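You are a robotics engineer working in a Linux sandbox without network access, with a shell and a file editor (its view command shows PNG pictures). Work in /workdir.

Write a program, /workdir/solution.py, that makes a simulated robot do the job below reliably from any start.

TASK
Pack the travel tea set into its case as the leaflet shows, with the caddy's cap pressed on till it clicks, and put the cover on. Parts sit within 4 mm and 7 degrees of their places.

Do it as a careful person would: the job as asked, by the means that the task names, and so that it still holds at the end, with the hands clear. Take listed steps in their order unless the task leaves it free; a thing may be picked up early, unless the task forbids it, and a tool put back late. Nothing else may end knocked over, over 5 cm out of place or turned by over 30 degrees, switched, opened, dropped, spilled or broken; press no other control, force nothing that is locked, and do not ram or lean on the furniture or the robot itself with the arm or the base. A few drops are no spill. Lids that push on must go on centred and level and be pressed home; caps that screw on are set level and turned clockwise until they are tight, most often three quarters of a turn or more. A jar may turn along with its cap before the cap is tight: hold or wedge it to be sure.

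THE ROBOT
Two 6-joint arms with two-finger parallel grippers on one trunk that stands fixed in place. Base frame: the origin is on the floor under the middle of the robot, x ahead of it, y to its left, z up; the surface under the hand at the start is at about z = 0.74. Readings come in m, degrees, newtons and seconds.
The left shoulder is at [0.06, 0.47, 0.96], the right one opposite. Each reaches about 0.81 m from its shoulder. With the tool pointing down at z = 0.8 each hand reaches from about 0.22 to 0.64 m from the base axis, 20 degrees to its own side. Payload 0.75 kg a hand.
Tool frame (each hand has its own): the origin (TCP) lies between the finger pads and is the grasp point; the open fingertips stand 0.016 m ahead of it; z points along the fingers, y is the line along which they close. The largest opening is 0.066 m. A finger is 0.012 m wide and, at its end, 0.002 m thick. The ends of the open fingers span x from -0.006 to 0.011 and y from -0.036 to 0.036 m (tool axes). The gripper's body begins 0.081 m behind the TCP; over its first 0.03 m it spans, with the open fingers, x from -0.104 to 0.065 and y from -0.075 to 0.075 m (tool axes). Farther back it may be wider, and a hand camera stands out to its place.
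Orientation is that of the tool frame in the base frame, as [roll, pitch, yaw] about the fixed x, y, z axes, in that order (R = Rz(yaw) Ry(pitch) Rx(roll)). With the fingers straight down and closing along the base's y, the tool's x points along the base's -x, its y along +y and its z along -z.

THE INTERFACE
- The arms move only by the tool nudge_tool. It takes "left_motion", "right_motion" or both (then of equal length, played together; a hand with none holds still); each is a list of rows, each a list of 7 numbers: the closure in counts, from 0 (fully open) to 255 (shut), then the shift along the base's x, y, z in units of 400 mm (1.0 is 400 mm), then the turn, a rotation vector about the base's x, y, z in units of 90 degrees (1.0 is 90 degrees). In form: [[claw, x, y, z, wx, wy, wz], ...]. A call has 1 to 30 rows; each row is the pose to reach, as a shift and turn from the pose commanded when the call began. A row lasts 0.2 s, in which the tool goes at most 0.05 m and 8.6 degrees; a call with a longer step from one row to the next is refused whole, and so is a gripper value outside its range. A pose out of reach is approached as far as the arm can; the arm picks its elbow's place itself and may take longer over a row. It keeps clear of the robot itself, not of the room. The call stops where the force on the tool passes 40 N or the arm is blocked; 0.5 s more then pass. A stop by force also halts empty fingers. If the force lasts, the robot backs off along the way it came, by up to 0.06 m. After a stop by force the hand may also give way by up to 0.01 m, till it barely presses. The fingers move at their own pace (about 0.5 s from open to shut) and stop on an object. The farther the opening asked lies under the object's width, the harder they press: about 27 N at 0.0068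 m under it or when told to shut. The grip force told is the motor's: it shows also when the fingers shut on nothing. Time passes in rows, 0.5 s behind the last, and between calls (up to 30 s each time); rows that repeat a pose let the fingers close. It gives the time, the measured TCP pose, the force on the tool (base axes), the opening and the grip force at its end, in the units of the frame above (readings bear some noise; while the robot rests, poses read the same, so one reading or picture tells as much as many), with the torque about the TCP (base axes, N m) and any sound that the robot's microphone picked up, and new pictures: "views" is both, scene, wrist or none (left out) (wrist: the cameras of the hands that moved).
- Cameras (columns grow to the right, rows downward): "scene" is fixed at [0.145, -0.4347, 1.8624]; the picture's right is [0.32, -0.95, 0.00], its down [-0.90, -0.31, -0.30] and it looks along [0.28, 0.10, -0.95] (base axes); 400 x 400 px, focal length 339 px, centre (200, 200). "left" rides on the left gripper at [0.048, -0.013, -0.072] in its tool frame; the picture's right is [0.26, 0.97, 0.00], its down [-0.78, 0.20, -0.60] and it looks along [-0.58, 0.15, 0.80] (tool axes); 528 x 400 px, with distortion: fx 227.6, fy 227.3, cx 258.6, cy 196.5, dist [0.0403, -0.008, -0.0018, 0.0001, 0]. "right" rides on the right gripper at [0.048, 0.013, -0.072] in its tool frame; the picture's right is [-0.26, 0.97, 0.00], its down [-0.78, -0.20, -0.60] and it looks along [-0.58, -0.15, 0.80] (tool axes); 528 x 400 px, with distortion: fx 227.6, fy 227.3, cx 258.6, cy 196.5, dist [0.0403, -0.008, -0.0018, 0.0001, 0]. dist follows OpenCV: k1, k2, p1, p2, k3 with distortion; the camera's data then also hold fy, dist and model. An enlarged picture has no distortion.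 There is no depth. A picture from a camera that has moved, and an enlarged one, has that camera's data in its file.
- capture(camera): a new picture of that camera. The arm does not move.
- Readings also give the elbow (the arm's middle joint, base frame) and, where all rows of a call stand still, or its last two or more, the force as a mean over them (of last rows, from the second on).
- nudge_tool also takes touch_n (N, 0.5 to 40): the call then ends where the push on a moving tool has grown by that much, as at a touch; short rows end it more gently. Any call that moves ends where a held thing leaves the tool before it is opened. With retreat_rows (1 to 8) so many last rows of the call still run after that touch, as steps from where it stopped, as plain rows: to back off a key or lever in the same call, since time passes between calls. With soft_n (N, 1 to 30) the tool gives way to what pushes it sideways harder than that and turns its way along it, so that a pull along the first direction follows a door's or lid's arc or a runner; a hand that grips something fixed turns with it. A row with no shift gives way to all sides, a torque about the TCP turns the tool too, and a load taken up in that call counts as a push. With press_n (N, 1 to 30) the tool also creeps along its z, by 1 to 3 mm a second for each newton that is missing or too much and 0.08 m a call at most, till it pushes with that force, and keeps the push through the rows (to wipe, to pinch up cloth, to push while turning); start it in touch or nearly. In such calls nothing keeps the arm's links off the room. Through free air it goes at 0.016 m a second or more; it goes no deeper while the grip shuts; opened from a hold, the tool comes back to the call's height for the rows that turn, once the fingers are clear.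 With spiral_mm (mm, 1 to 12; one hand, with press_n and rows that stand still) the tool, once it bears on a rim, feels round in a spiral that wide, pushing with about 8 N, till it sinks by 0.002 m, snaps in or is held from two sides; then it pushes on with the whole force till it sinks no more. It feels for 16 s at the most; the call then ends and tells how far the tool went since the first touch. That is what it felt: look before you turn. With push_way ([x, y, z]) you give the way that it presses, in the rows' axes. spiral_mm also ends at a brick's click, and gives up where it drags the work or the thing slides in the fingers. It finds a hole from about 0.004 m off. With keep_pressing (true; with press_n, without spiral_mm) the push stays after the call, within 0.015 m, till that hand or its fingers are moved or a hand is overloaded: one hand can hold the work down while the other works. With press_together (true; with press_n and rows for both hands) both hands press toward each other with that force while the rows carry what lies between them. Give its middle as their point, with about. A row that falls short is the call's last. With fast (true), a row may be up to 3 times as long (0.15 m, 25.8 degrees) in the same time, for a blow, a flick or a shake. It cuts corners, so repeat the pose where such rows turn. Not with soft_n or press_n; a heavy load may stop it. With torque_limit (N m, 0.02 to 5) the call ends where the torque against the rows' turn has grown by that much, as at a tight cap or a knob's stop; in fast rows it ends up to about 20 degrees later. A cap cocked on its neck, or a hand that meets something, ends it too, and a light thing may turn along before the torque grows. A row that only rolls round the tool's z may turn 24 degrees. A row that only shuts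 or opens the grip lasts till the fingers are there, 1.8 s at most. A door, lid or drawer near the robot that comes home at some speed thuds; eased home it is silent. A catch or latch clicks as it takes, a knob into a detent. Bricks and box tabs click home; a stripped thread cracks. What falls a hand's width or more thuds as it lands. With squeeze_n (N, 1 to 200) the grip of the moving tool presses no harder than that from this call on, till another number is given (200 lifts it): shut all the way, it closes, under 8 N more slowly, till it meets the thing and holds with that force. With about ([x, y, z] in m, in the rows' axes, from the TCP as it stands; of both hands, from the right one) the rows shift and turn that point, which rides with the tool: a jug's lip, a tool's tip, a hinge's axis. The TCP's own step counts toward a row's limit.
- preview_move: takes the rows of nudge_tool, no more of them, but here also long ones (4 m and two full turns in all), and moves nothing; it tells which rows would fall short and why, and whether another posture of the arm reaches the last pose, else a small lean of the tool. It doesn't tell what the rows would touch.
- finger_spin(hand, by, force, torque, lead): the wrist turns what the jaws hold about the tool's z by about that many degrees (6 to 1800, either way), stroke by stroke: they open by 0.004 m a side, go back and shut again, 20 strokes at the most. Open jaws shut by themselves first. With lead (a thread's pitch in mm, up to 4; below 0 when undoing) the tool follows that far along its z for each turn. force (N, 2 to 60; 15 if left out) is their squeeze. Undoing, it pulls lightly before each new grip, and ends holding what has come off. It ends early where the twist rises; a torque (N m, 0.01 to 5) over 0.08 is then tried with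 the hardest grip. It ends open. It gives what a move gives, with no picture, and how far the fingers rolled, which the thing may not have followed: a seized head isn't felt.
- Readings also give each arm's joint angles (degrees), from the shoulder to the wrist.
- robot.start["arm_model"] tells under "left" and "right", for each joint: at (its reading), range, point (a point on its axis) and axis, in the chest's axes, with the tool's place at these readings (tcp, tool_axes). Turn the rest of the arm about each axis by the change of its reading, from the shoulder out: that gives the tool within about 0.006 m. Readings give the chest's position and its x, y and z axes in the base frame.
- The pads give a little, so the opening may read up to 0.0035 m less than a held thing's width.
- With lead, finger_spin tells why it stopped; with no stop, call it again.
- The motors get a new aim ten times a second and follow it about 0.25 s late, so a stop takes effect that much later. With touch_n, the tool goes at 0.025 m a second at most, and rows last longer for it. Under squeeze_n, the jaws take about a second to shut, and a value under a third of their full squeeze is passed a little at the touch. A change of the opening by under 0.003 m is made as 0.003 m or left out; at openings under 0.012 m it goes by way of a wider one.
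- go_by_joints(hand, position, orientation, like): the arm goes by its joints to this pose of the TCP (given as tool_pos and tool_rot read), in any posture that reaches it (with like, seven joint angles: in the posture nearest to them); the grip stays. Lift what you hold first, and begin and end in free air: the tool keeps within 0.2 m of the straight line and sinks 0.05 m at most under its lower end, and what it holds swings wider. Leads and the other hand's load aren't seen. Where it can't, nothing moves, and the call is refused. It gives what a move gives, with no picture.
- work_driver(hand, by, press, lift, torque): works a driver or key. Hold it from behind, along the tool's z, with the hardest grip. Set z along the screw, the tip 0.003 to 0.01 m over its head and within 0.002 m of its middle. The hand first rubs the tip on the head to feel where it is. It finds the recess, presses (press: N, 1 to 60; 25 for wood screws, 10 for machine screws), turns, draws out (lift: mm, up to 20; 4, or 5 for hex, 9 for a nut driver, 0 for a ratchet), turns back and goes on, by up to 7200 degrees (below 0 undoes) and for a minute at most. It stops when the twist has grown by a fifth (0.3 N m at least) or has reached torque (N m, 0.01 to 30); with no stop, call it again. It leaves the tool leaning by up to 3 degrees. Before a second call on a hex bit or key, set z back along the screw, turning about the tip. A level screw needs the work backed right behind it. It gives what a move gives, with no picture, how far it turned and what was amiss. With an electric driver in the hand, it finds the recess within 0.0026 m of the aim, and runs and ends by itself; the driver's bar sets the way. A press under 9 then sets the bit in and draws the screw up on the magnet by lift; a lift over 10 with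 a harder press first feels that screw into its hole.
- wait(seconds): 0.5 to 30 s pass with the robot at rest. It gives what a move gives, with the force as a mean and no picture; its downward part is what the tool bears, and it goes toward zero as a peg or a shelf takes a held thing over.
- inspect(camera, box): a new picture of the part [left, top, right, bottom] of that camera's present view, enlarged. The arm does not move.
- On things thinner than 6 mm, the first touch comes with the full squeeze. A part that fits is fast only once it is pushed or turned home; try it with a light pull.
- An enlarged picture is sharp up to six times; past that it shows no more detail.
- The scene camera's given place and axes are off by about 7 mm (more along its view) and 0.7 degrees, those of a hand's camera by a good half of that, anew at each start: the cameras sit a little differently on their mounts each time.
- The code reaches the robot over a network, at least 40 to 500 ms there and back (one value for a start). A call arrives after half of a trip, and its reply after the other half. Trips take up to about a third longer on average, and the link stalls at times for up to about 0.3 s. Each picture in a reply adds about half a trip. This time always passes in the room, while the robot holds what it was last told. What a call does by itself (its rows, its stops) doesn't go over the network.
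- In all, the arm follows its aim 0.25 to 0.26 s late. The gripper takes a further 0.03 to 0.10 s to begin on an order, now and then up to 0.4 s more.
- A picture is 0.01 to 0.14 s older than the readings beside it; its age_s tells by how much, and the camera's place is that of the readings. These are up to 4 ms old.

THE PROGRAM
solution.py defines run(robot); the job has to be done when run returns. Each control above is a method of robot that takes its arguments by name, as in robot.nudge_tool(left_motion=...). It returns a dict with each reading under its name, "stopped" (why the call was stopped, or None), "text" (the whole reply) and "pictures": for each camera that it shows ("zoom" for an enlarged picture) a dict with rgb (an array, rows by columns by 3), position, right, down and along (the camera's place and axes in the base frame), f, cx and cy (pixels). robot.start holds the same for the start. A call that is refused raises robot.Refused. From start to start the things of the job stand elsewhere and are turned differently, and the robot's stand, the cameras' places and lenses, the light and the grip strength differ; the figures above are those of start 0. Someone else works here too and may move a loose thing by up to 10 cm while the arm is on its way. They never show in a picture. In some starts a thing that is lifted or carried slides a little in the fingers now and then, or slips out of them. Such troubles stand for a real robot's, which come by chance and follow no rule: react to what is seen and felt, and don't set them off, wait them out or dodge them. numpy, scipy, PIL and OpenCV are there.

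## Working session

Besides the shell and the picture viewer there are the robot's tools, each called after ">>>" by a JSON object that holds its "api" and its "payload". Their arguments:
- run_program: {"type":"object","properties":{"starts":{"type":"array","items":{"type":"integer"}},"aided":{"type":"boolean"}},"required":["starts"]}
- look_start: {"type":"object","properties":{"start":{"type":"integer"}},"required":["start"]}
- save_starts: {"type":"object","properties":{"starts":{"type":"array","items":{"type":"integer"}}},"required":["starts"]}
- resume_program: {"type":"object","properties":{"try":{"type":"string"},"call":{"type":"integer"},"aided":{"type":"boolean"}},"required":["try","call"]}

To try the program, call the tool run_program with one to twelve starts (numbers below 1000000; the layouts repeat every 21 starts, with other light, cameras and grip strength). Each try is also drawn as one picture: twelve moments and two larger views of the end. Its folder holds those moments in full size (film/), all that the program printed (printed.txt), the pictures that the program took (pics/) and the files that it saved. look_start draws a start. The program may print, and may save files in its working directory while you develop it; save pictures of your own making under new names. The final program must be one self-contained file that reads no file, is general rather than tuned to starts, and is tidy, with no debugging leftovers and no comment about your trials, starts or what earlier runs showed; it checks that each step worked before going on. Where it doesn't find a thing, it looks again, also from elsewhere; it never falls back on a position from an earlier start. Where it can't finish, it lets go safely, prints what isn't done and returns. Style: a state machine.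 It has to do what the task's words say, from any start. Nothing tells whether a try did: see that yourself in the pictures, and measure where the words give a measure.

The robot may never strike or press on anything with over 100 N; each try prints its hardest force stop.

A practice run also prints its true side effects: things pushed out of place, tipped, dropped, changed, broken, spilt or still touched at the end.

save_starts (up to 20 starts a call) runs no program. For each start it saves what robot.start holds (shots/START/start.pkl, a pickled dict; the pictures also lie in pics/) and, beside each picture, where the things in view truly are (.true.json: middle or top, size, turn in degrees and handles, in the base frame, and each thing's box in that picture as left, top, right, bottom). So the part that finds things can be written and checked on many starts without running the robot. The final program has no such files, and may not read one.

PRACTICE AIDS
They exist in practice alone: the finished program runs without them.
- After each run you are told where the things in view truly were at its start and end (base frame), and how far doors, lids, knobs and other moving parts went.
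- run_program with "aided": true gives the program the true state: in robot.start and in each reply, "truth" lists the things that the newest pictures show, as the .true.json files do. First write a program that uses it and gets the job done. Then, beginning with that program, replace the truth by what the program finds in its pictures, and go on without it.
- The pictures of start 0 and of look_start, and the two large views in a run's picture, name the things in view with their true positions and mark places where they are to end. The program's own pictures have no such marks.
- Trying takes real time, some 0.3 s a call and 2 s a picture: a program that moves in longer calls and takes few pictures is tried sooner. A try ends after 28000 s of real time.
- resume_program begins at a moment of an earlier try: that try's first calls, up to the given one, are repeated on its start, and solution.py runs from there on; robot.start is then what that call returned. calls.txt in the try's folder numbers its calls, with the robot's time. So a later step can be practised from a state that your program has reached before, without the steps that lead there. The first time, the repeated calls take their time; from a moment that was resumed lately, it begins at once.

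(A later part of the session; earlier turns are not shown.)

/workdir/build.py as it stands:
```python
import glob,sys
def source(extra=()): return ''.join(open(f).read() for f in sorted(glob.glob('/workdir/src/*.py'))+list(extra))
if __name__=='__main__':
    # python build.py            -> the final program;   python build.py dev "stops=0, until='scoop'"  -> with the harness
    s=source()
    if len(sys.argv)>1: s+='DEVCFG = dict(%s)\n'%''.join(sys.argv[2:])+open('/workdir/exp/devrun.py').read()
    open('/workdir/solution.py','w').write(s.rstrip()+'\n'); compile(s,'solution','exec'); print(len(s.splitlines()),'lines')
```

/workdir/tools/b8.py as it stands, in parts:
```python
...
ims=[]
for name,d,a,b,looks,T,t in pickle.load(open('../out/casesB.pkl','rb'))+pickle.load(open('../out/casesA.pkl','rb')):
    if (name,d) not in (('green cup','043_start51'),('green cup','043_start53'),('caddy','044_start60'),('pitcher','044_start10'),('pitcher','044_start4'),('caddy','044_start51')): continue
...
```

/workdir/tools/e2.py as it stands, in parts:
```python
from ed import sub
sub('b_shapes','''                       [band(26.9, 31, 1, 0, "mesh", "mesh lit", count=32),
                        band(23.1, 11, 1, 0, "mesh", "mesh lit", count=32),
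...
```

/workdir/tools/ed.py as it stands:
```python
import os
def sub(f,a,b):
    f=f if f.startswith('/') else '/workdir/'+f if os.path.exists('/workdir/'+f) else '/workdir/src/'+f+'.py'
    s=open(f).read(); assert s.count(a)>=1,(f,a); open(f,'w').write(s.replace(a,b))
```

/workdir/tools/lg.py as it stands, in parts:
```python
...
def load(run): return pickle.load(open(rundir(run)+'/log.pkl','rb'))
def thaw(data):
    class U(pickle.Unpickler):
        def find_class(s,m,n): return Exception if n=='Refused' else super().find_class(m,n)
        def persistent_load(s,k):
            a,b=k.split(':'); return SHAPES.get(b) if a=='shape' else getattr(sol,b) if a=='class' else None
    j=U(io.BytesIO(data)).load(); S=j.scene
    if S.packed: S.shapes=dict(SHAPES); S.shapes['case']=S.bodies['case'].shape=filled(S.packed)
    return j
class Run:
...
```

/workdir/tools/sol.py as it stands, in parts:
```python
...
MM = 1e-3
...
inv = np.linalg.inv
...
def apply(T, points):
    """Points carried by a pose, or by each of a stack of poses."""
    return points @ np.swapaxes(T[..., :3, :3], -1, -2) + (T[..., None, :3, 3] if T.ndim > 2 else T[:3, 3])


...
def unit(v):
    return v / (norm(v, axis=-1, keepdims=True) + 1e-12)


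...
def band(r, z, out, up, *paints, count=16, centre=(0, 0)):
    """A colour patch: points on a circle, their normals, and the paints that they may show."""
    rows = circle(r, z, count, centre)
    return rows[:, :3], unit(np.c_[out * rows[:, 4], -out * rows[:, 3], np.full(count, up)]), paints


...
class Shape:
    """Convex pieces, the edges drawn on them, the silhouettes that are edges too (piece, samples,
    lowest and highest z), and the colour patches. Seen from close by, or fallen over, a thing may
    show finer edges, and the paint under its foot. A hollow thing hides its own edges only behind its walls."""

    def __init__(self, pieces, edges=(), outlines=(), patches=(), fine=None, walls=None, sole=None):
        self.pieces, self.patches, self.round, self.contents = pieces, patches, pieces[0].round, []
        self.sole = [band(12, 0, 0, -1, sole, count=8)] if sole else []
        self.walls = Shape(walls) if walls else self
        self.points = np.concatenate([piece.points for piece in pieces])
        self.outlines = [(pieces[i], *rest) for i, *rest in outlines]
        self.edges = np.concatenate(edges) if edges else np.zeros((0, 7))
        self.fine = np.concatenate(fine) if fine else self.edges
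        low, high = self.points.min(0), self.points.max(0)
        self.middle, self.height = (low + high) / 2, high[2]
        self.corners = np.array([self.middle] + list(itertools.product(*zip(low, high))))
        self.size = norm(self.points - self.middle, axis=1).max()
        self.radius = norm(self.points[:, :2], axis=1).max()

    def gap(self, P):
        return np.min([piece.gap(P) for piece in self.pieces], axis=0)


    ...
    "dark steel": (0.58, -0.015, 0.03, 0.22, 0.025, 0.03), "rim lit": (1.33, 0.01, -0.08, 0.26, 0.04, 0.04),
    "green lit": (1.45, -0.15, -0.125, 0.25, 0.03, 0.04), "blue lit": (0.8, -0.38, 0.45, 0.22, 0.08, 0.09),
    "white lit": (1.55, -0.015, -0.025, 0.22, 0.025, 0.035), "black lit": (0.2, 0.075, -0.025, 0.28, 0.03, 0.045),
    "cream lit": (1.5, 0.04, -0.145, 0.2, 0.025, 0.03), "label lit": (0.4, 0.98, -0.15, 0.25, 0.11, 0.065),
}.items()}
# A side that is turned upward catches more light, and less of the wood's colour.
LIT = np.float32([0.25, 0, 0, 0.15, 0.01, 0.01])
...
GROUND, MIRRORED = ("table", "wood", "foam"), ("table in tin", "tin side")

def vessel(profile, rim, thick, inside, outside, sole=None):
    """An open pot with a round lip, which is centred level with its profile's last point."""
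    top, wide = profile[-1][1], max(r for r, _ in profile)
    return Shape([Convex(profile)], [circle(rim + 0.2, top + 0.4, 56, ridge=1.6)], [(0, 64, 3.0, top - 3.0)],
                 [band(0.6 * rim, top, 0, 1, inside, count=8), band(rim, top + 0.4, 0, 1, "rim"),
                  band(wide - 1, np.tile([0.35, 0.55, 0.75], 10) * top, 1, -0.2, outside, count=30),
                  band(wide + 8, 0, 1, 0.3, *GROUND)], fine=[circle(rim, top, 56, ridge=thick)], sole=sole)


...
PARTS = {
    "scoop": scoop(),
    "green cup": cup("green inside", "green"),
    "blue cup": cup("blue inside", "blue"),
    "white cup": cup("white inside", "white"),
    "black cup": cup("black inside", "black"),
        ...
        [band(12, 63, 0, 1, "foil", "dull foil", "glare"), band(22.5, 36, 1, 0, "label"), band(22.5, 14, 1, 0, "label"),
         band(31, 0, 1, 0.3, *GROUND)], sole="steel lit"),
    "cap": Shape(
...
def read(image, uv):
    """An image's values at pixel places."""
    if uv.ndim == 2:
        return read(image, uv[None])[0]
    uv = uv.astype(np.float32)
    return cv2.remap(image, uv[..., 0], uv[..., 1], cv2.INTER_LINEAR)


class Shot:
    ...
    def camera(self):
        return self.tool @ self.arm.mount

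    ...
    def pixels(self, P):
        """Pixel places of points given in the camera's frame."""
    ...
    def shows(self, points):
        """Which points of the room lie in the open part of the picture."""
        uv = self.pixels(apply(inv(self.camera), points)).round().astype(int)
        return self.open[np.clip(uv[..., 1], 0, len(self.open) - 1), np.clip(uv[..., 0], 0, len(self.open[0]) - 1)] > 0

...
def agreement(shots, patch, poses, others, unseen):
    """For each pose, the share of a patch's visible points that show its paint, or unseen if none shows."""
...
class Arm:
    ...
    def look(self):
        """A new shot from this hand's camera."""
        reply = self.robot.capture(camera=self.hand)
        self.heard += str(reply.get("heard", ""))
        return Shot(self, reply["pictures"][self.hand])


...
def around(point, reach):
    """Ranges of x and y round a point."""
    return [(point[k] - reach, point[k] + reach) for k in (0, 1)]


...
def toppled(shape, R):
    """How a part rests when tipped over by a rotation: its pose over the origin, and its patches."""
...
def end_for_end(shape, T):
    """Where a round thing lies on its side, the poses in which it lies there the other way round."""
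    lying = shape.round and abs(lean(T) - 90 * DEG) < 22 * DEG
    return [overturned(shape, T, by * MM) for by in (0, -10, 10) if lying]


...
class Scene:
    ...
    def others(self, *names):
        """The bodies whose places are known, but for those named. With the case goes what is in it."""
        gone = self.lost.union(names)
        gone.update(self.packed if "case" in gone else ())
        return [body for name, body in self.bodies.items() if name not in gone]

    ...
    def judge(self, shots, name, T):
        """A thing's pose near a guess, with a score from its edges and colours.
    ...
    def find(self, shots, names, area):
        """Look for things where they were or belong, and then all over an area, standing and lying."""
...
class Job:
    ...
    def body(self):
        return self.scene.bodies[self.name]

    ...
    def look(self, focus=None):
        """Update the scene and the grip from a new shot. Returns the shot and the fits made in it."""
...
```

```bash
cd /workdir/tools; export OMP_NUM_THREADS=1; python - <<'EOF'
from ed import *
sub('b_shapes','"green lit": (1.45, -0.15, -0.125, 0.25, 0.03, 0.04)','"green lit": (1.43, -0.15, -0.167, 0.24, 0.04, 0.035)')
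sub('b_shapes','''"label lit": (0.4, 0.98, -0.15, 0.25, 0.11, 0.065),
''','''"label lit": (0.4, 0.98, -0.15, 0.25, 0.11, 0.065),
    "foil lit": (0.75, 0.06, -0.44, 0.3, 0.09, 0.06),
''')
sub('b_shapes','fine=None, walls=None, sole=None):','fine=None, walls=None, sole=()):')
sub('b_shapes','[band(12, 0, 0, -1, sole, count=8)]','[band(12, 0, 0, -1, *sole, count=8)]')
sub('b_shapes','and the paint under its foot','and the paints under its foot')
sub('b_shapes','def vessel(profile, rim, thick, inside, outside, sole=None):','def vessel(profile, rim, thick, inside, outside, *sole):')
sub('b_shapes','sole="steel lit")','sole=("steel lit", *MIRRORED))')
EOF
cat > b11.py <<'EOF'
from b5 import *
for name,d,a,b,looks,T,t in pickle.load(open('../out/casesA.pkl','rb')):
    if name!='caddy': continue
    R=Run(d); j=thaw(R.snaps[a]); shp=PARTS[name]; shots=[R.look(i)[2] for i in looks]; S=thaw(R.snaps[b]).scene; S.lost.add(name); others=S.others(name); pt=toppled(shp,T[:3,:3])[1]
    print(name,d,t['tilt'],[(p[2][0],round(float(agreement(shots,p,T[None],others,.45)[0]),2)) for p in pt],'judge %.2f'%S.judge(shots,name,T)[0],['%.2f'%S.judge(shots,name,U)[0] for U in end_for_end(shp,T)[:1]])
    S.bodies[name].T=j.scene.bodies[name].T; S.find(shots,[name],around(j.body.middle,.16)); U=S.bodies[name].T
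    print('    ->',name in S.lost,(apply(U,shp.middle)-t['centre'])/MM,U[:3,2]@T[:3,2])
    for s in shots:
        P,N,_=shp.sole[0]; W=apply(T,P); nn=N@T[:3,:3].T; v=unit(s.camera[:3,3]-W); ok=((nn*v).sum(1)>.2)&s.shows(W)
        if ok.sum()>3: print('       sole',np.median(read(s.colour,s.pixels(apply(inv(s.camera),W)))[ok],0))
EOF
python b11.py
```

```text
caddy 044_start10 112 [('label lit', 0.91), ('label lit', 0.85), ('foil lit', 0.45), ('steel lit', 0.87), ('table', 0.45)] judge 0.44 ['0.18']
    -> False [ 2.51  2.46 -1.47] 0.9999985535540314
       sole [ 0.53  0.01 -0.02]
       sole [ 0.65  0.02 -0.01]
       sole [ 0.64  0.01 -0.05]
caddy 044_start2 66 [('label lit', 0.9), ('label lit', 0.87), ('foil lit', 0.87), ('steel lit', 0.45), ('table', 0.45)] judge 0.41 []
    -> False [ 3.85 -6.76  2.38] 0.9999850515405799
caddy 044_start49 118 [('label lit', 0.88), ('label lit', 0.78), ('foil lit', 0.45), ('steel lit', 0.82), ('table', 0.47)] judge 0.42 []
    -> False [0.9  1.75 1.34] 0.9999958154187517
       sole [ 0.5   0.12 -0.25]
       sole [ 0.65 -0.   -0.08]
caddy 044_start5 90 [('label lit', 0.79), ('label lit', 0.82), ('foil lit', 0.88), ('steel lit', 0.45), ('table', 0.84)] judge 0.50 ['0.16']
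    -> False [ 2.05  4.38 -1.15] 0.999993479897325
caddy 044_start51 90 [('label lit', 0.87), ('label lit', 0.87), ('foil lit', 0.15), ('steel lit', 0.77), ('table', 0.89)] judge 0.39 ['0.30']
    -> False [ 0.16 -0.48  2.26] 0.9999324955742233
       sole [ 0.61 -0.08 -0.12]
caddy 044_start60 90 [('label lit', 0.81), ('label lit', 0.85), ('foil lit', 0.65), ('steel lit', 0.39), ('table', 0.75)] judge 0.43 ['0.37']
    -> False [2.78 8.74 1.41] 0.9997922866371669
```

```bash
cd /workdir; python build.py; awk 'length>120{print FILENAME": "FNR}' solution.py; python -m pyflakes solution.py 2>&1 | head -n 5; cp solution.py sol_045.py; rm -rf src_045; cp -r src src_045; sed -n 1,20p solution.py; grep -n -A28 "^TINTS" solution.py | tail -n 12
```

```text
2080 lines
python3.13: No module named pyflakes
"""Pack the travel tea set into its case in the leaflet's order and put the cover on.

The hand cameras fit the edges of known shapes. The same fits calibrate both arms, so that
things can be set down to about a millimetre. A state machine (see Job) takes each part from
where it lies to its place, by way of a free spot on the table where one arm cannot do both.
"""
import collections
import copy
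import dataclasses
import functools
import itertools

import cv2
import numpy as np
from scipy.linalg import block_diag
from scipy.spatial import ConvexHull
from scipy.spatial.transform import Rotation

MM = 1e-3
DEG = np.pi / 180
301-    "dull foil": (0.72, 0.125, -0.48, 0.2, 0.04, 0.07), "glare": (1.85, -0.04, 0.0, 0.16, 0.04, 0.06),
302-    "bare clay": (0.75, 0.4, -0.25, 0.3, 0.07, 0.06), "steel lit": (1.2, -0.03, 0.03, 0.55, 0.045, 0.055),
303-    "dull tin": (1.1, 0.01, -0.03, 0.27, 0.022, 0.025), "dark tin": (0.05, 0.03, -0.06, 0.22, 0.025, 0.035),
304-    "table in tin": (0.42, -0.07, -0.09, 0.16, 0.025, 0.028), "dull steel": (1.28, -0.025, 0.035, 0.28, 0.028, 0.035),
305-    "dark steel": (0.58, -0.015, 0.03, 0.22, 0.025, 0.03), "rim lit": (1.33, 0.01, -0.08, 0.26, 0.04, 0.04),
306-    "green lit": (1.43, -0.15, -0.167, 0.24, 0.04, 0.035), "blue lit": (0.8, -0.38, 0.45, 0.22, 0.08, 0.09),
307-    "white lit": (1.55, -0.015, -0.025, 0.22, 0.025, 0.035), "black lit": (0.2, 0.075, -0.025, 0.28, 0.03, 0.045),
308-    "cream lit": (1.5, 0.04, -0.145, 0.2, 0.025, 0.03), "label lit": (0.4, 0.98, -0.15, 0.25, 0.11, 0.065),
309-    "foil lit": (0.75, 0.06, -0.44, 0.3, 0.09, 0.06),
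310-}.items()}
311-# A side that is turned upward catches more light, and less of the wood's colour.
312-LIT = np.float32([0.25, 0, 0, 0.15, 0.01, 0.01])
```

>>> {"api": "run_program", "payload": {"starts": [369,370,371,372,373,374,375,376,377,378,379,380]}}

```text
start 369: the program ran to its end; ended at 1247 s after 654 calls; force stops 0; side effects: none; picture: runs/045_start369/film.png
truly, at the start (base frame, m): fitted tea case middle [0.502, -0.188, 0.753], turned -80.0 degrees; clay brewing pot middle [0.677, 0.17, 0.763], turned -9.0 degrees; sharing pitcher middle [0.567, 0.306, 0.778], turned 4.0 degrees; sealed travel caddy middle [0.67, 0.294, 0.771], turned 111.0 degrees; tasting cup middle [0.388, 0.087, 0.765], turned 179.0 degrees; tasting cup middle [0.482, 0.251, 0.765], turned -7.0 degrees; tasting cup middle [0.274, 0.043, 0.76], turned 64.0 degrees; tasting cup middle [0.393, 0.17, 0.765], turned 177.0 degrees; steel infuser middle [0.501, 0.079, 0.766], turned -89.0 degrees; clay pot lid middle [0.573, 0.229, 0.761], turned 91.0 degrees; bamboo tea scoop middle [0.341, 0.177, 0.755], turned -86.0 degrees; bamboo case cover middle [0.435, -0.522, 0.8], turned -151.0 degrees; travel caddy cap middle [0.519, 0.152, 0.756], turned -126.0 degrees; tea ware board middle [0.46, 0.17, 0.744], turned -89.0 degrees
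truly, at the end (base frame, m): fitted tea case middle [0.502, -0.188, 0.753], turned -80.0 degrees; clay brewing pot middle [0.534, -0.094, 0.773], turned -67.0 degrees; sharing pitcher middle [0.551, -0.185, 0.78], turned -1.0 degrees; sealed travel caddy middle [0.565, -0.27, 0.781], turned -25.0 degrees; tasting cup middle [0.461, -0.092, 0.767], turned 162.0 degrees; tasting cup middle [0.474, -0.159, 0.767], turned -72.0 degrees; tasting cup middle [0.485, -0.225, 0.767], turned -23.0 degrees; tasting cup middle [0.495, -0.293, 0.767], turned 148.0 degrees; steel infuser middle [0.535, -0.094, 0.788], turned -90.0 degrees; clay pot lid middle [0.535, -0.092, 0.813], turned 27.0 degrees; bamboo tea scoop middle [0.434, -0.2, 0.768], turned -80.0 degrees; bamboo case cover middle [0.502, -0.188, 0.81], turned -80.0 degrees; travel caddy cap middle [0.565, -0.27, 0.81], turned -170.0 degrees; checked towel middle [0.394, 0.5, 0.762], its own corners [[0.302, 0.599, 0.771], [0.302, 0.393, 0.774], [0.489, 0.406, 0.746], [0.5, 0.617, 0.746]], 36% lying open; bamboo washing basket middle [0.5, 0.5, 0.777], turned -90.0 degrees
The set is packed and covered.

start 370: the program ran to its end; ended at 1243 s after 709 calls; force stops 0; side effects: none; picture: runs/045_start370/film.png
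truly, at the start (base frame, m): fitted tea case middle [0.407, -0.239, 0.753], turned -178.0 degrees; clay brewing pot middle [0.673, 0.257, 0.763], turned 155.0 degrees; sharing pitcher middle [0.596, 0.166, 0.778], turned -80.0 degrees; sealed travel caddy middle [0.539, 0.098, 0.779], turned 0.0 degrees; tasting cup middle [0.283, 0.181, 0.761], turned 93.0 degrees; tasting cup middle [0.405, 0.224, 0.765], turned 121.0 degrees; tasting cup middle [0.453, 0.068, 0.765], turned -125.0 degrees; tasting cup middle [0.397, 0.148, 0.765], turned 26.0 degrees; steel infuser middle [0.671, 0.124, 0.758], turned -94.0 degrees; clay pot lid middle [0.5, 0.262, 0.761], turned -90.0 degrees; bamboo tea scoop middle [0.34, 0.22, 0.755], turned -90.0 degrees; bamboo case cover middle [0.455, -0.545, 0.8], turned 140.0 degrees; travel caddy cap middle [0.498, 0.191, 0.756], turned 1.0 degrees; tea ware board middle [0.46, 0.17, 0.744], turned -90.0 degrees; checked towel middle [0.394, 0.5, 0.762], its own corners [[0.302, 0.599, 0.771], [0.302, 0.393, 0.774], [0.489, 0.406, 0.746], [0.5, 0.617, 0.746]], 36% lying open
truly, at the end (base frame, m): fitted tea case middle [0.407, -0.239, 0.753], turned -178.0 degrees; clay brewing pot middle [0.495, -0.283, 0.773], turned 87.0 degrees; tasting cup middle [0.508, -0.21, 0.767], turned -41.0 degrees; tasting cup middle [0.441, -0.214, 0.767], turned 66.0 degrees; steel infuser middle [0.497, -0.283, 0.788], turned -165.0 degrees; clay pot lid middle [0.497, -0.282, 0.813], turned -169.0 degrees; bamboo tea scoop middle [0.405, -0.166, 0.768], turned 2.0 degrees; bamboo case cover middle [0.406, -0.239, 0.81], turned -178.0 degrees; checked towel middle [0.394, 0.5, 0.762], its own corners [[0.302, 0.599, 0.771], [0.302, 0.393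, 0.774], [0.489, 0.406, 0.746], [0.5, 0.617, 0.746]], 36% lying open; bamboo washing basket middle [0.5, 0.5, 0.777], turned -90.0 degrees
The green cup has slid in the fingers.
The pot has slid in the fingers.
The set is packed and covered.

start 371: the program ran to its end; ended at 1161 s after 605 calls; force stops 0; side effects: none; picture: runs/045_start371/film.png
truly, at the start (base frame, m): fitted tea case middle [0.462, -0.147, 0.753], turned -167.0 degrees; clay brewing pot middle [0.625, 0.172, 0.769], turned 120.0 degrees; sharing pitcher middle [0.597, 0.264, 0.778], turned -53.0 degrees; sealed travel caddy middle [0.579, 0.069, 0.779], turned -87.0 degrees; tasting cup middle [0.419, 0.062, 0.765], turned -87.0 degrees; tasting cup middle [0.411, 0.245, 0.765], turned -87.0 degrees; tasting cup middle [0.274, 0.046, 0.76], turned -88.0 degrees; tasting cup middle [0.425, 0.169, 0.765], turned -5.0 degrees; steel infuser middle [0.499, 0.065, 0.766], turned -87.0 degrees; clay pot lid middle [0.491, 0.249, 0.761], turned -87.0 degrees; bamboo tea scoop middle [0.333, 0.2, 0.755], turned -87.0 degrees; bamboo case cover middle [0.523, -0.518, 0.8], turned -162.0 degrees; travel caddy cap middle [0.495, 0.157, 0.756], turned -87.0 degrees; tea ware board middle [0.455, 0.155, 0.744], turned -87.0 degrees
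truly, at the end (base frame, m): fitted tea case middle [0.463, -0.146, 0.753], turned -167.0 degrees; clay brewing pot middle [0.557, -0.172, 0.773], turned 35.0 degrees; sharing pitcher middle [0.468, -0.193, 0.78], turned -66.0 degrees; tasting cup middle [0.557, -0.1, 0.767], turned -119.0 degrees; tasting cup middle [0.49, -0.115, 0.767], turned -117.0 degrees; tasting cup middle [0.425, -0.131, 0.767], turned -2.0 degrees; steel infuser middle [0.558, -0.171, 0.788], turned -114.0 degrees; clay pot lid middle [0.559, -0.172, 0.813], turned -165.0 degrees; bamboo tea scoop middle [0.447, -0.074, 0.768], turned -167.0 degrees; bamboo case cover middle [0.462, -0.146, 0.81], turned -167.0 degrees; bamboo washing basket middle [0.5, 0.5, 0.777], turned -90.0 degrees
The lid has slid in the fingers.
The lid has slid in the fingers.
The set is packed and covered.

start 372: the program ran to its end; ended at 1115 s after 653 calls; force stops 0; side effects: none; picture: runs/045_start372/film.png
truly, at the start (base frame, m): fitted tea case middle [0.491, -0.148, 0.753], turned -85.0 degrees; clay brewing pot middle [0.677, 0.278, 0.763], turned -23.0 degrees; sharing pitcher middle [0.58, 0.262, 0.778], turned -90.0 degrees; sealed travel caddy middle [0.654, 0.199, 0.771], turned 0.0 degrees; tasting cup middle [0.42, 0.078, 0.765], turned -90.0 degrees; tasting cup middle [0.389, 0.245, 0.765], turned -173.0 degrees; tasting cup middle [0.347, 0.06, 0.765], turned 132.0 degrees; tasting cup middle [0.465, 0.175, 0.765], turned 50.0 degrees; steel infuser middle [0.5, 0.078, 0.766], turned -90.0 degrees; clay pot lid middle [0.5, 0.262, 0.761], turned -90.0 degrees; bamboo tea scoop middle [0.308, 0.245, 0.755], turned 108.0 degrees; bamboo case cover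 middle [0.498, -0.524, 0.8], turned -95.0 degrees; travel caddy cap middle [0.574, 0.141, 0.756], turned -177.0 degrees; tea ware board middle [0.46, 0.17, 0.744], turned -90.0 degrees
truly, at the end (base frame, m): fitted tea case middle [0.491, -0.148, 0.753], turned -85.0 degrees; clay brewing pot middle [0.532, -0.054, 0.773], turned -85.0 degrees; sharing pitcher middle [0.538, -0.15, 0.78], turned -150.0 degrees; sealed travel caddy middle [0.547, -0.235, 0.781], turned -45.0 degrees; tasting cup middle [0.459, -0.049, 0.767], turned -76.0 degrees; tasting cup middle [0.464, -0.115, 0.767], turned 150.0 degrees; tasting cup middle [0.469, -0.183, 0.767], turned 105.0 degrees; steel infuser middle [0.532, -0.054, 0.788], turned -105.0 degrees; clay pot lid middle [0.531, -0.054, 0.813], turned -153.0 degrees; bamboo tea scoop middle [0.42, -0.153, 0.768], turned 95.0 degrees; bamboo case cover middle [0.491, -0.147, 0.81], turned 95.0 degrees; travel caddy cap middle [0.547, -0.235, 0.81], turned 101.0 degrees; checked towel middle [0.394, 0.5, 0.762], its own corners [[0.302, 0.599, 0.771], [0.302, 0.393, 0.774], [0.489, 0.406, 0.746], [0.5, 0.617, 0.746]], 36% lying open; bamboo washing basket middle [0.5, 0.5, 0.777], turned -90.0 degrees
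The scoop has slid in the fingers.
The pitcher has slid in the fingers.
The set is packed and covered.

start 373: the program ran to its end; ended at 1046 s after 568 calls; force stops 0; side effects: none; picture: runs/045_start373/film.png
truly, at the start (base frame, m): fitted tea case middle [0.479, -0.276, 0.753], turned -99.0 degrees; clay brewing pot middle [0.659, 0.071, 0.763], turned -121.0 degrees; sharing pitcher middle [0.609, 0.176, 0.778], turned 135.0 degrees; sealed travel caddy middle [0.58, -0.022, 0.779], turned -90.0 degrees; tasting cup middle [0.409, -0.05, 0.765], turned -49.0 degrees; tasting cup middle [0.42, 0.162, 0.765], turned -90.0 degrees; tasting cup middle [0.322, -0.066, 0.765], turned -151.0 degrees; tasting cup middle [0.393, 0.089, 0.765], turned -130.0 degrees; steel infuser middle [0.5, -0.022, 0.766], turned -90.0 degrees; clay pot lid middle [0.5, 0.162, 0.761], turned -90.0 degrees; bamboo tea scoop middle [0.282, 0.071, 0.749], turned 83.0 degrees; bamboo case cover middle [0.515, -0.625, 0.8], turned -165.0 degrees; travel caddy cap middle [0.5, 0.07, 0.756], turned -90.0 degrees; tea ware board middle [0.46, 0.07, 0.744], turned -90.0 degrees; checked towel middle [0.394, 0.4, 0.762], its own corners [[0.302, 0.499, 0.771], [0.302, 0.293, 0.774], [0.489, 0.306, 0.746], [0.5, 0.517, 0.746]], 36% lying open; bamboo washing basket middle [0.5, 0.4, 0.777], turned -90.0 degrees
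truly, at the end (base frame, m): fitted tea case middle [0.479, -0.276, 0.753], turned -99.0 degrees; clay brewing pot middle [0.54, -0.197, 0.773], turned -112.0 degrees; sharing pitcher middle [0.526, -0.288, 0.78], turned 112.0 degrees; sealed travel caddy middle [0.512, -0.374, 0.781], turned -40.0 degrees; tasting cup middle [0.473, -0.171, 0.767], turned -69.0 degrees; tasting cup middle [0.461, -0.24, 0.767], turned -127.0 degrees; tasting cup middle [0.451, -0.305, 0.767], turned 169.0 degrees; steel infuser middle [0.541, -0.196, 0.788], turned -130.0 degrees; clay pot lid middle [0.54, -0.196, 0.813], turned -147.0 degrees; bamboo tea scoop middle [0.411, -0.264, 0.768], turned 80.0 degrees; bamboo case cover middle [0.48, -0.276, 0.81], turned -99.0 degrees; travel caddy cap middle [0.512, -0.374, 0.81], turned -173.0 degrees; checked towel middle [0.394, 0.4, 0.762], its own corners [[0.302, 0.499, 0.771], [0.302, 0.293, 0.774], [0.489, 0.306, 0.746], [0.5, 0.517, 0.746]], 36% lying open
The scoop has slid in the fingers.
The set is packed and covered.

start 374: the program ran to its end; ended at 1229 s after 639 calls; force stops 0; side effects: none; picture: runs/045_start374/film.png
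truly, at the start (base frame, m): fitted tea case middle [0.518, -0.242, 0.753], turned -97.0 degrees; clay brewing pot middle [0.551, 0.294, 0.771], turned -180.0 degrees; sharing pitcher middle [0.641, 0.295, 0.774], turned 148.0 degrees; sealed travel caddy middle [0.678, 0.164, 0.771], turned -124.0 degrees; tasting cup middle [0.327, 0.131, 0.765], turned 159.0 degrees; tasting cup middle [0.393, 0.247, 0.765], turned -98.0 degrees; tasting cup middle [0.349, 0.009, 0.757], turned 10.0 degrees; tasting cup middle [0.569, 0.163, 0.765], turned 46.0 degrees; steel infuser middle [0.5, 0.078, 0.766], turned -90.0 degrees; clay pot lid middle [0.476, 0.251, 0.761], turned -171.0 degrees; bamboo tea scoop middle [0.317, 0.236, 0.755], turned -78.0 degrees; bamboo case cover middle [0.491, -0.534, 0.8], turned -7.0 degrees; travel caddy cap middle [0.447, 0.158, 0.756], turned 171.0 degrees; tea ware board middle [0.46, 0.17, 0.744], turned -90.0 degrees
truly, at the end (base frame, m): fitted tea case middle [0.518, -0.242, 0.753], turned -97.0 degrees; sharing pitcher middle [0.565, -0.252, 0.78], turned 33.0 degrees; sealed travel caddy middle [0.553, -0.339, 0.781], turned -148.0 degrees; tasting cup middle [0.507, -0.137, 0.767], turned 137.0 degrees; tasting cup middle [0.5, -0.205, 0.767], turned -145.0 degrees; tasting cup middle [0.491, -0.273, 0.767], turned -24.0 degrees; tasting cup middle [0.481, -0.34, 0.767], turned -12.0 degrees; clay pot lid middle [0.576, -0.159, 0.813], turned 120.0 degrees; bamboo tea scoop middle [0.448, -0.232, 0.768], turned 83.0 degrees; bamboo case cover middle [0.518, -0.241, 0.81], turned 83.0 degrees; travel caddy cap middle [0.553, -0.339, 0.81], turned 89.0 degrees; checked towel middle [0.394, 0.5, 0.762], its own corners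 [[0.302, 0.599, 0.771], [0.302, 0.393, 0.774], [0.489, 0.406, 0.746], [0.5, 0.617, 0.746]], 36% lying open; bamboo washing basket middle [0.5, 0.5, 0.777], turned -90.0 degrees
The pitcher has slid in the fingers.
The set is packed and covered.

start 375: the program ran to its end; ended at 1169 s after 620 calls; force stops 0; side effects: none; picture: runs/045_start375/film.png
truly, at the start (base frame, m): fitted tea case middle [0.49, -0.145, 0.753], turned -90.0 degrees; clay brewing pot middle [0.58, 0.17, 0.771], turned -90.0 degrees; sharing pitcher middle [0.635, 0.265, 0.775], turned -158.0 degrees; sealed travel caddy middle [0.672, 0.162, 0.771], turned 58.0 degrees; tasting cup middle [0.324, -0.004, 0.757], turned 51.0 degrees; tasting cup middle [0.42, 0.262, 0.765], turned -90.0 degrees; tasting cup middle [0.387, 0.076, 0.765], turned 16.0 degrees; tasting cup middle [0.397, 0.174, 0.765], turned 107.0 degrees; steel infuser middle [0.492, 0.092, 0.766], turned 120.0 degrees; clay pot lid middle [0.497, 0.245, 0.761], turned 28.0 degrees; bamboo tea scoop middle [0.303, 0.199, 0.755], turned 42.0 degrees; bamboo case cover middle [0.456, -0.489, 0.8], turned -47.0 degrees; travel caddy cap middle [0.5, 0.17, 0.756], turned -90.0 degrees; tea ware board middle [0.46, 0.17, 0.744], turned -90.0 degrees; checked towel middle [0.394, 0.5, 0.762], its own corners [[0.302, 0.599, 0.771], [0.302, 0.393, 0.774], [0.489, 0.406, 0.746], [0.5, 0.617, 0.746]], 36% lying open
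truly, at the end (base frame, m): fitted tea case middle [0.49, -0.145, 0.753], turned -90.0 degrees; clay brewing pot middle [0.538, -0.056, 0.773], turned -36.0 degrees; sharing pitcher middle [0.537, -0.149, 0.78], turned 143.0 degrees; sealed travel caddy middle [0.538, -0.237, 0.781], turned -14.0 degrees; tasting cup middle [0.466, -0.043, 0.767], turned 37.0 degrees; tasting cup middle [0.465, -0.112, 0.767], turned -127.0 degrees; tasting cup middle [0.467, -0.178, 0.767], turned -7.0 degrees; tasting cup middle [0.465, -0.247, 0.767], turned 59.0 degrees; steel infuser middle [0.536, -0.055, 0.788], turned 80.0 degrees; clay pot lid middle [0.536, -0.054, 0.813], turned -37.0 degrees; bamboo tea scoop middle [0.419, -0.144, 0.768], turned -90.0 degrees; bamboo case cover middle [0.49, -0.146, 0.81], turned 90.0 degrees; travel caddy cap middle [0.538, -0.237, 0.81], turned -136.0 degrees; checked towel middle [0.394, 0.5, 0.762], its own corners [[0.302, 0.599, 0.771], [0.302, 0.393, 0.774], [0.489, 0.406, 0.746], [0.5, 0.617, 0.746]], 36% lying open; bamboo washing basket middle [0.5, 0.5, 0.777], turned -90.0 degrees
Held up: stopped in row 16 (right hand): the held thing left the tool; the commanded pose is now the measured one
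The cover has slipped out of the fingers.
The cover has slid in the fingers.
The set is packed and covered.

start 376: the program ran to its end; ended at 1211 s after 617 calls; force stops 0; side effects: none; picture: runs/045_start376/film.png
truly, at the start (base frame, m): fitted tea case middle [0.473, -0.21, 0.753], turned -85.0 degrees; clay brewing pot middle [0.67, 0.235, 0.763], turned 29.0 degrees; sharing pitcher middle [0.583, 0.3, 0.778], turned 4.0 degrees; sealed travel caddy middle [0.675, 0.13, 0.771], turned 142.0 degrees; tasting cup middle [0.386, 0.091, 0.765], turned -125.0 degrees; tasting cup middle [0.42, 0.262, 0.765], turned -90.0 degrees; tasting cup middle [0.328, 0.01, 0.757], turned 70.0 degrees; tasting cup middle [0.427, 0.181, 0.765], turned 57.0 degrees; steel infuser middle [0.5, 0.078, 0.766], turned -90.0 degrees; clay pot lid middle [0.5, 0.262, 0.761], turned -90.0 degrees; bamboo tea scoop middle [0.289, 0.191, 0.752], turned -103.0 degrees; bamboo case cover middle [0.527, -0.551, 0.8], turned 16.0 degrees; travel caddy cap middle [0.506, 0.152, 0.756], turned 131.0 degrees; tea ware board middle [0.46, 0.17, 0.744], turned -90.0 degrees
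truly, at the end (base frame, m): fitted tea case middle [0.473, -0.21, 0.753], turned -85.0 degrees; clay brewing pot middle [0.512, -0.117, 0.773], turned -17.0 degrees; sharing pitcher middle [0.522, -0.21, 0.78], turned -18.0 degrees; sealed travel caddy middle [0.53, -0.296, 0.781], turned 134.0 degrees; tasting cup middle [0.44, -0.109, 0.767], turned -142.0 degrees; tasting cup middle [0.447, -0.178, 0.767], turned -129.0 degrees; tasting cup middle [0.452, -0.246, 0.767], turned 40.0 degrees; tasting cup middle [0.46, -0.313, 0.767], turned 10.0 degrees; clay pot lid middle [0.512, -0.117, 0.813], turned -118.0 degrees; bamboo tea scoop middle [0.404, -0.216, 0.768], turned 95.0 degrees; bamboo case cover middle [0.474, -0.209, 0.81], turned 96.0 degrees; travel caddy cap middle [0.53, -0.296, 0.81], turned 80.0 degrees; checked towel middle [0.394, 0.5, 0.762], its own corners [[0.302, 0.599, 0.771], [0.302, 0.393, 0.774], [0.489, 0.406, 0.746], [0.5, 0.617, 0.746]], 36% lying open; bamboo washing basket middle [0.5, 0.5, 0.777], turned -90.0 degrees
The lid has slid in the fingers.
The set is packed and covered.

start 377: the program ran to its end; ended at 1072 s after 626 calls; force stops 0; side effects: none; picture: runs/045_start377/film.png
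truly, at the start (base frame, m): fitted tea case middle [0.499, -0.145, 0.753], turned -91.0 degrees; clay brewing pot middle [0.576, 0.074, 0.771], turned -100.0 degrees; sharing pitcher middle [0.591, 0.279, 0.778], turned -20.0 degrees; sealed travel caddy middle [0.677, 0.197, 0.771], turned -111.0 degrees; tasting cup middle [0.42, 0.078, 0.765], turned -90.0 degrees; tasting cup middle [0.42, 0.262, 0.765], turned -90.0 degrees; tasting cup middle [0.298, 0.015, 0.761], turned -68.0 degrees; tasting cup middle [0.42, 0.17, 0.765], turned -90.0 degrees; steel infuser middle [0.579, 0.191, 0.766], turned -144.0 degrees; clay pot lid middle [0.5, 0.262, 0.761], turned -90.0 degrees; bamboo tea scoop middle [0.317, 0.202, 0.755], turned 38.0 degrees; bamboo case cover middle [0.483, -0.548, 0.8], turned -139.0 degrees; travel caddy cap middle [0.5, 0.17, 0.756], turned -90.0 degrees; tea ware board middle [0.46, 0.17, 0.744], turned -90.0 degrees; checked towel middle [0.394, 0.5, 0.762], its own corners [[0.302, 0.599, 0.771], [0.302, 0.393, 0.774], [0.489, 0.406, 0.746], [0.5, 0.617, 0.746]], 36% lying open; bamboo washing basket middle [0.5, 0.5, 0.777], turned -90.0 degrees
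truly, at the end (base frame, m): fitted tea case middle [0.499, -0.145, 0.753], turned -91.0 degrees; clay brewing pot middle [0.548, -0.058, 0.773], turned -127.0 degrees; sharing pitcher middle [0.547, -0.151, 0.78], turned -47.0 degrees; sealed travel caddy middle [0.545, -0.238, 0.781], turned -166.0 degrees; tasting cup middle [0.477, -0.042, 0.767], turned -101.0 degrees; tasting cup middle [0.477, -0.111, 0.767], turned -137.0 degrees; tasting cup middle [0.476, -0.179, 0.767], turned -128.0 degrees; tasting cup middle [0.473, -0.247, 0.767], turned -133.0 degrees; steel infuser middle [0.548, -0.057, 0.788], turned 166.0 degrees; clay pot lid middle [0.548, -0.057, 0.813], turned -158.0 degrees; bamboo tea scoop middle [0.428, -0.144, 0.768], turned -91.0 degrees; bamboo case cover middle [0.5, -0.146, 0.81], turned -91.0 degrees; travel caddy cap middle [0.545, -0.238, 0.81], turned 169.0 degrees; checked towel middle [0.394, 0.5, 0.762], its own corners [[0.302, 0.599, 0.771], [0.302, 0.393, 0.774], [0.489, 0.406, 0.746], [0.5, 0.617, 0.746]], 36% lying open; bamboo washing basket middle [0.5, 0.5, 0.777], turned -90.0 degrees
The set is packed and covered.

start 378: the program ran to its end; ended at 916 s after 464 calls; force stops 0; side effects: none; picture: runs/045_start378/film.png
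truly, at the start (base frame, m): fitted tea case middle [0.482, -0.362, 0.753], turned -105.0 degrees; clay brewing pot middle [0.676, 0.064, 0.763], turned 24.0 degrees; sharing pitcher middle [0.581, 0.1, 0.778], turned -126.0 degrees; sealed travel caddy middle [0.598, -0.131, 0.779], turned 46.0 degrees; tasting cup middle [0.433, -0.103, 0.765], turned 92.0 degrees; tasting cup middle [0.42, 0.062, 0.765], turned -90.0 degrees; tasting cup middle [0.313, -0.139, 0.765], turned -67.0 degrees; tasting cup middle [0.42, -0.03, 0.765], turned -90.0 degrees; steel infuser middle [0.5, -0.122, 0.766], turned -90.0 degrees; clay pot lid middle [0.5, 0.062, 0.761], turned -90.0 degrees; bamboo tea scoop middle [0.323, 0.012, 0.755], turned -25.0 degrees; bamboo case cover middle [0.473, -0.697, 0.8], turned 178.0 degrees; travel caddy cap middle [0.497, -0.012, 0.756], turned -4.0 degrees; tea ware board middle [0.46, -0.03, 0.744], turned -90.0 degrees; checked towel middle [0.394, 0.3, 0.762], its own corners [[0.302, 0.399, 0.771], [0.302, 0.193, 0.774], [0.489, 0.206, 0.746], [0.5, 0.417, 0.746]], 36% lying open; bamboo washing basket middle [0.5, 0.3, 0.777], turned -90.0 degrees
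truly, at the end (base frame, m): fitted tea case middle [0.482, -0.362, 0.753], turned -105.0 degrees; clay brewing pot middle [0.55, -0.289, 0.773], turned 11.0 degrees; steel infuser middle [0.551, -0.288, 0.788], turned -126.0 degrees; bamboo case cover middle [0.482, -0.363, 0.81], turned -105.0 degrees; travel caddy cap middle [0.504, -0.463, 0.81], turned -71.0 degrees
The cap has slid in the fingers.
The set is packed and covered.

start 379: the program ran to its end; ended at 990 s after 581 calls; force stops 0; side effects: none; picture: runs/045_start379/film.png
truly, at the start (base frame, m): fitted tea case middle [0.495, -0.158, 0.753], turned -91.0 degrees; clay brewing pot middle [0.678, 0.139, 0.763], turned 75.0 degrees; sharing pitcher middle [0.58, 0.262, 0.778], turned -90.0 degrees; sealed travel caddy middle [0.675, 0.254, 0.771], turned 175.0 degrees; tasting cup middle [0.348, 0.188, 0.765], turned 116.0 degrees; tasting cup middle [0.42, 0.262, 0.765], turned -90.0 degrees; tasting cup middle [0.343, 0.006, 0.76], turned -150.0 degrees; tasting cup middle [0.499, 0.198, 0.765], turned -89.0 degrees; steel infuser middle [0.5, 0.078, 0.766], turned -90.0 degrees; clay pot lid middle [0.5, 0.262, 0.761], turned -90.0 degrees; bamboo tea scoop middle [0.314, 0.113, 0.755], turned 13.0 degrees; bamboo case cover middle [0.44, -0.528, 0.8], turned -120.0 degrees; travel caddy cap middle [0.564, 0.177, 0.756], turned 79.0 degrees; bamboo washing basket middle [0.5, 0.5, 0.777], turned -90.0 degrees; checked towel middle [0.394, 0.5, 0.762], its own corners [[0.302, 0.599, 0.771], [0.302, 0.393, 0.774], [0.489, 0.406, 0.746], [0.5, 0.617, 0.746]], 36% lying open; tea ware board middle [0.46, 0.17, 0.744], turned -90.0 degrees
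truly, at the end (base frame, m): fitted tea case middle [0.495, -0.158, 0.753], turned -91.0 degrees; clay brewing pot middle [0.545, -0.07, 0.773], turned 67.0 degrees; sharing pitcher middle [0.543, -0.162, 0.78], turned -140.0 degrees; sealed travel caddy middle [0.541, -0.25, 0.781], turned 118.0 degrees; tasting cup middle [0.473, -0.056, 0.767], turned 156.0 degrees; tasting cup middle [0.473, -0.123, 0.767], turned -144.0 degrees; tasting cup middle [0.472, -0.19, 0.767], turned 88.0 degrees; tasting cup middle [0.469, -0.259, 0.767], turned -155.0 degrees; clay pot lid middle [0.544, -0.069, 0.813], turned -147.0 degrees; bamboo tea scoop middle [0.426, -0.156, 0.768], turned 89.0 degrees; bamboo case cover middle [0.496, -0.158, 0.81], turned -91.0 degrees; travel caddy cap middle [0.541, -0.25, 0.81], turned 14.0 degrees; checked towel middle [0.394, 0.5, 0.762], its own corners [[0.302, 0.599, 0.771], [0.302, 0.393, 0.774], [0.489, 0.406, 0.746], [0.5, 0.617, 0.746]], 36% lying open; bamboo washing basket middle [0.5, 0.5, 0.777], turned -90.0 degrees
The set is packed and covered.

start 380: the program ran to its end; ended at 771 s after 444 calls; force stops 0; side effects: none; picture: runs/045_start380/film.png
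truly, at the start (base frame, m): fitted tea case middle [0.48, -0.354, 0.753], turned -86.0 degrees; clay brewing pot middle [0.58, -0.03, 0.771], turned -90.0 degrees; sharing pitcher middle [0.652, -0.014, 0.77], turned -96.0 degrees; sealed travel caddy middle [0.58, -0.122, 0.779], turned -90.0 degrees; tasting cup middle [0.292, -0.198, 0.757], turned -115.0 degrees; tasting cup middle [0.404, 0.052, 0.765], turned 140.0 degrees; tasting cup middle [0.34, -0.122, 0.765], turned -90.0 degrees; tasting cup middle [0.42, -0.03, 0.765], turned -90.0 degrees; steel infuser middle [0.585, 0.069, 0.766], turned -144.0 degrees; clay pot lid middle [0.5, 0.062, 0.761], turned -90.0 degrees; bamboo tea scoop middle [0.34, 0.02, 0.755], turned -90.0 degrees; bamboo case cover middle [0.451, -0.704, 0.8], turned -54.0 degrees; travel caddy cap middle [0.5, -0.03, 0.756], turned -90.0 degrees; checked towel middle [0.394, 0.3, 0.762], its own corners [[0.302, 0.399, 0.771], [0.302, 0.193, 0.774], [0.489, 0.206, 0.746], [0.5, 0.417, 0.746]], 36% lying open; tea ware board middle [0.46, -0.03, 0.744], turned -90.0 degrees; bamboo washing basket middle [0.5, 0.3, 0.777], turned -90.0 degrees
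truly, at the end (base frame, m): fitted tea case middle [0.48, -0.354, 0.753], turned -86.0 degrees; clay brewing pot middle [0.522, -0.263, 0.773], turned -130.0 degrees; sharing pitcher middle [0.526, -0.356, 0.78], turned 144.0 degrees; sealed travel caddy middle [0.534, -0.442, 0.781], turned -120.0 degrees; tasting cup middle [0.45, -0.254, 0.767], turned -136.0 degrees; tasting cup middle [0.454, -0.322, 0.767], turned 140.0 degrees; tasting cup middle [0.459, -0.389, 0.767], turned -136.0 degrees; steel infuser middle [0.521, -0.262, 0.788], turned 166.0 degrees; clay pot lid middle [0.522, -0.262, 0.813], turned -146.0 degrees; bamboo case cover middle [0.481, -0.353, 0.81], turned 94.0 degrees; travel caddy cap middle [0.534, -0.442, 0.81], turned -120.0 degrees
The set is packed and covered.
```

```bash
cd /workdir/tools; cat fe.py; python fe.py <<'EOF'
369 502 -188 -80|pot 534 -94|pit 551 -185|cad 565 -270|cup 461 -92|cup 474 -159|cup 485 -225|cup 495 -293|inf 535 -94|lid 535 -92|scoop 434 -200|cover 502 -188|cap 565 -270
370 407 -239 -178|pot 495 -283|cup 508 -210|cup 441 -214|inf 497 -283|lid 497 -282|scoop 405 -166|cover 406 -239
371 463 -146 -167|pot 557 -172|pit 468 -193|cup 557 -100|cup 490 -115|cup 425 -131|inf 558 -171|lid 559 -172|scoop 447 -74|cover 462 -146
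372 491 -148 -85|pot 532 -54|pit 538 -150|cad 547 -235|cup 459 -49|cup 464 -115|cup 469 -183|inf 532 -54|lid 531 -54|scoop 420 -153|cover 491 -147|cap 547 -235
373 479 -276 -99|pot 540 -197|pit 526 -288|cad 512 -374|cup 473 -171|cup 461 -240|cup 451 -305|inf 541 -196|lid 540 -196|scoop 411 -264|cover 480 -276|cap 512 -374
374 518 -242 -97|pit 565 -252|cad 553 -339|cup 507 -137|cup 500 -205|cup 491 -273|cup 481 -340|lid 576 -159|scoop 448 -232|cover 518 -241|cap 553 -339
375 490 -145 -90|pot 538 -56|pit 537 -149|cad 538 -237|cup 466 -43|cup 465 -112|cup 467 -178|cup 465 -247|inf 536 -55|lid 536 -54|scoop 419 -144|cover 490 -146|cap 538 -237
376 473 -210 -85|pot 512 -117|pit 522 -210|cad 530 -296|cup 440 -109|cup 447 -178|cup 452 -246|cup 460 -313|lid 512 -117|scoop 404 -216|cover 474 -209|cap 530 -296
377 499 -145 -91|pot 548 -58|pit 547 -151|cad 545 -238|cup 477 -42|cup 477 -111|cup 476 -179|cup 473 -247|inf 548 -57|lid 548 -57|scoop 428 -144|cover 500 -146|cap 545 -238
378 482 -362 -105|pot 550 -289|inf 551 -288|cover 482 -363|cap 504 -463
379 495 -158 -91|pot 545 -70|pit 543 -162|cad 541 -250|cup 473 -56|cup 473 -123|cup 472 -190|cup 469 -259|lid 544 -69|scoop 426 -156|cover 496 -158|cap 541 -250
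380 480 -354 -86|pot 522 -263|pit 526 -356|cad 534 -442|cup 450 -254|cup 454 -322|cup 459 -389|inf 521 -262|lid 522 -262|cover 481 -353|cap 534 -442
EOF
cat px.py
```

```text
# end errors from pasted truth: start cx cy yaw | name x y ...
import sys,numpy as np
from dev import *
for line in sys.stdin:
    if not line.strip(): continue
    h,*ps=[p.split() for p in line.split('|')]; C=inv(pose(turn(2,float(h[3])*DEG),[float(h[1]),float(h[2]),0])); o=h[0]; seen=set()
    for n,x,y in ps:
        p=apply(C,np.array([float(x),float(y),0]))[:2]
        if n=='cup': n=min(CUPS,key=lambda m:norm(p-SEATS[m][1][:2]))
        n=next(m for m in SEATS if m.startswith(n)); seen.add(n)
        r={'cap':'caddy','infuser':'pot','lid':'pot'}.get(n,n); o+=' %s %.1f'%(n[:3],norm(p-SEATS[r][1][:2]))
    print(o,'| not listed:',[n for n in SEATS if n not in seen])
369 pot 1.3 pit 1.9 cad 0.9 gre 0.4 blu 1.4 whi 0.8 bla 1.3 inf 2.2 lid 2.3 sco 2.4 cov 0.0 cap 0.9 | not listed: []
370 pot 1.6 gre 1.7 blu 0.9 inf 0.4 lid 1.0 sco 1.6 cov 1.0 | not listed: ['white cup', 'black cup', 'pitcher', 'caddy', 'cap']
371 pot 2.3 pit 0.7 gre 0.1 blu 0.8 whi 0.7 inf 1.7 lid 0.3 sco 2.3 cov 1.0 | not listed: ['black cup', 'caddy', 'cap']
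372 pot 2.9 pit 1.1 cad 1.3 gre 0.8 blu 1.2 whi 1.6 inf 2.9 lid 2.4 sco 1.3 cov 1.0 cap 1.3 | not listed: ['black cup']
373 pot 1.0 pit 1.4 cad 1.0 gre 1.6 blu 1.3 whi 1.2 inf 1.9 lid 0.9 sco 2.7 cov 1.0 cap 1.0 | not listed: ['black cup']
374 pit 1.2 cad 0.4 gre 0.9 blu 1.5 whi 0.8 bla 1.0 lid 1.5 sco 1.6 cov 1.0 cap 0.4 | not listed: ['pot', 'infuser']
375 pot 1.4 pit 1.0 cad 1.0 gre 0.2 blu 1.6 whi 1.3 bla 1.2 inf 2.2 lid 3.2 sco 1.1 cov 1.0 cap 1.0 | not listed: []
376 pot 1.2 pit 2.0 cad 2.7 gre 1.5 blu 0.7 whi 0.3 bla 1.9 lid 1.2 sco 2.2 cov 1.4 cap 2.7 | not listed: ['infuser']
377 pot 0.5 pit 1.1 cad 0.6 gre 0.6 blu 1.3 whi 1.5 bla 0.6 inf 1.0 lid 1.0 sco 0.5 cov 1.4 cap 0.6 | not listed: []
378 pot 0.2 inf 1.4 cov 1.0 cap 0.4 | not listed: ['scoop', 'green cup', 'blue cup', 'white cup', 'black cup', 'pitcher', 'caddy', 'lid']
379 pot 1.7 pit 2.1 cad 1.0 gre 0.4 blu 1.3 whi 2.1 bla 0.7 lid 1.9 sco 2.6 cov 1.0 cap 1.0 | not listed: ['infuser']
380 pot 1.3 pit 1.3 cad 0.9 gre 0.9 blu 0.3 whi 0.7 inf 1.0 lid 1.6 cov 1.4 cap 0.9 | not listed: ['scoop', 'black cup']
# px.py RUN "start cx cy yaw [x y z of a point in the case]"...: the last open-handed picture that shows that point near its middle
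import sys,glob,os,json; from dev import *
ims=[]
for a in sys.argv[2:]:
    s,*v=a.split(); v=list(map(float,v)); T=pose(turn(2,v[2]*DEG),[v[0]*MM,v[1]*MM,.74]); P=apply(T,np.array(v[3:6] or [97,5,50])*MM)
    fs=sorted(glob.glob(f'/workdir/runs/{sys.argv[1]}_start{s}/pics/*t.png'),key=lambda f:int(os.path.basename(f).split('_')[0])); ok=[]
    for f in fs[:-8]:
        j=json.load(open(f[:-4]+'.json')); c=np.array([j['right'],j['down'],j['along']])@(P-j['position']); uv=c[:2]/c[2]*j['f']+[j['cx'],j['cy']]
        if 0<c[2]<.22 and abs(uv[0]-264)<170 and 25<uv[1]<170: ok.append(f)
    for f in ok[-1:]:
        im=np.uint8(255*(cv2.imread(f)[...,::-1]/255.)**.7); cv2.putText(im,s+' '+os.path.basename(f)[:-4],(4,16),0,.5,(255,255,0),1); ims.append(im)
save('../out/m1.png',mont(ims,3))
```

```bash
cd /workdir/tools; python px.py 045 "370 407 -239 -178 60 5 50" "371 463 -146 -167" "372 491 -148 -85" "373 479 -276 -99" "378 482 -362 -105 0 0 50" "380 480 -354 -86 40 -30 40"
```

```text
(no output)
```

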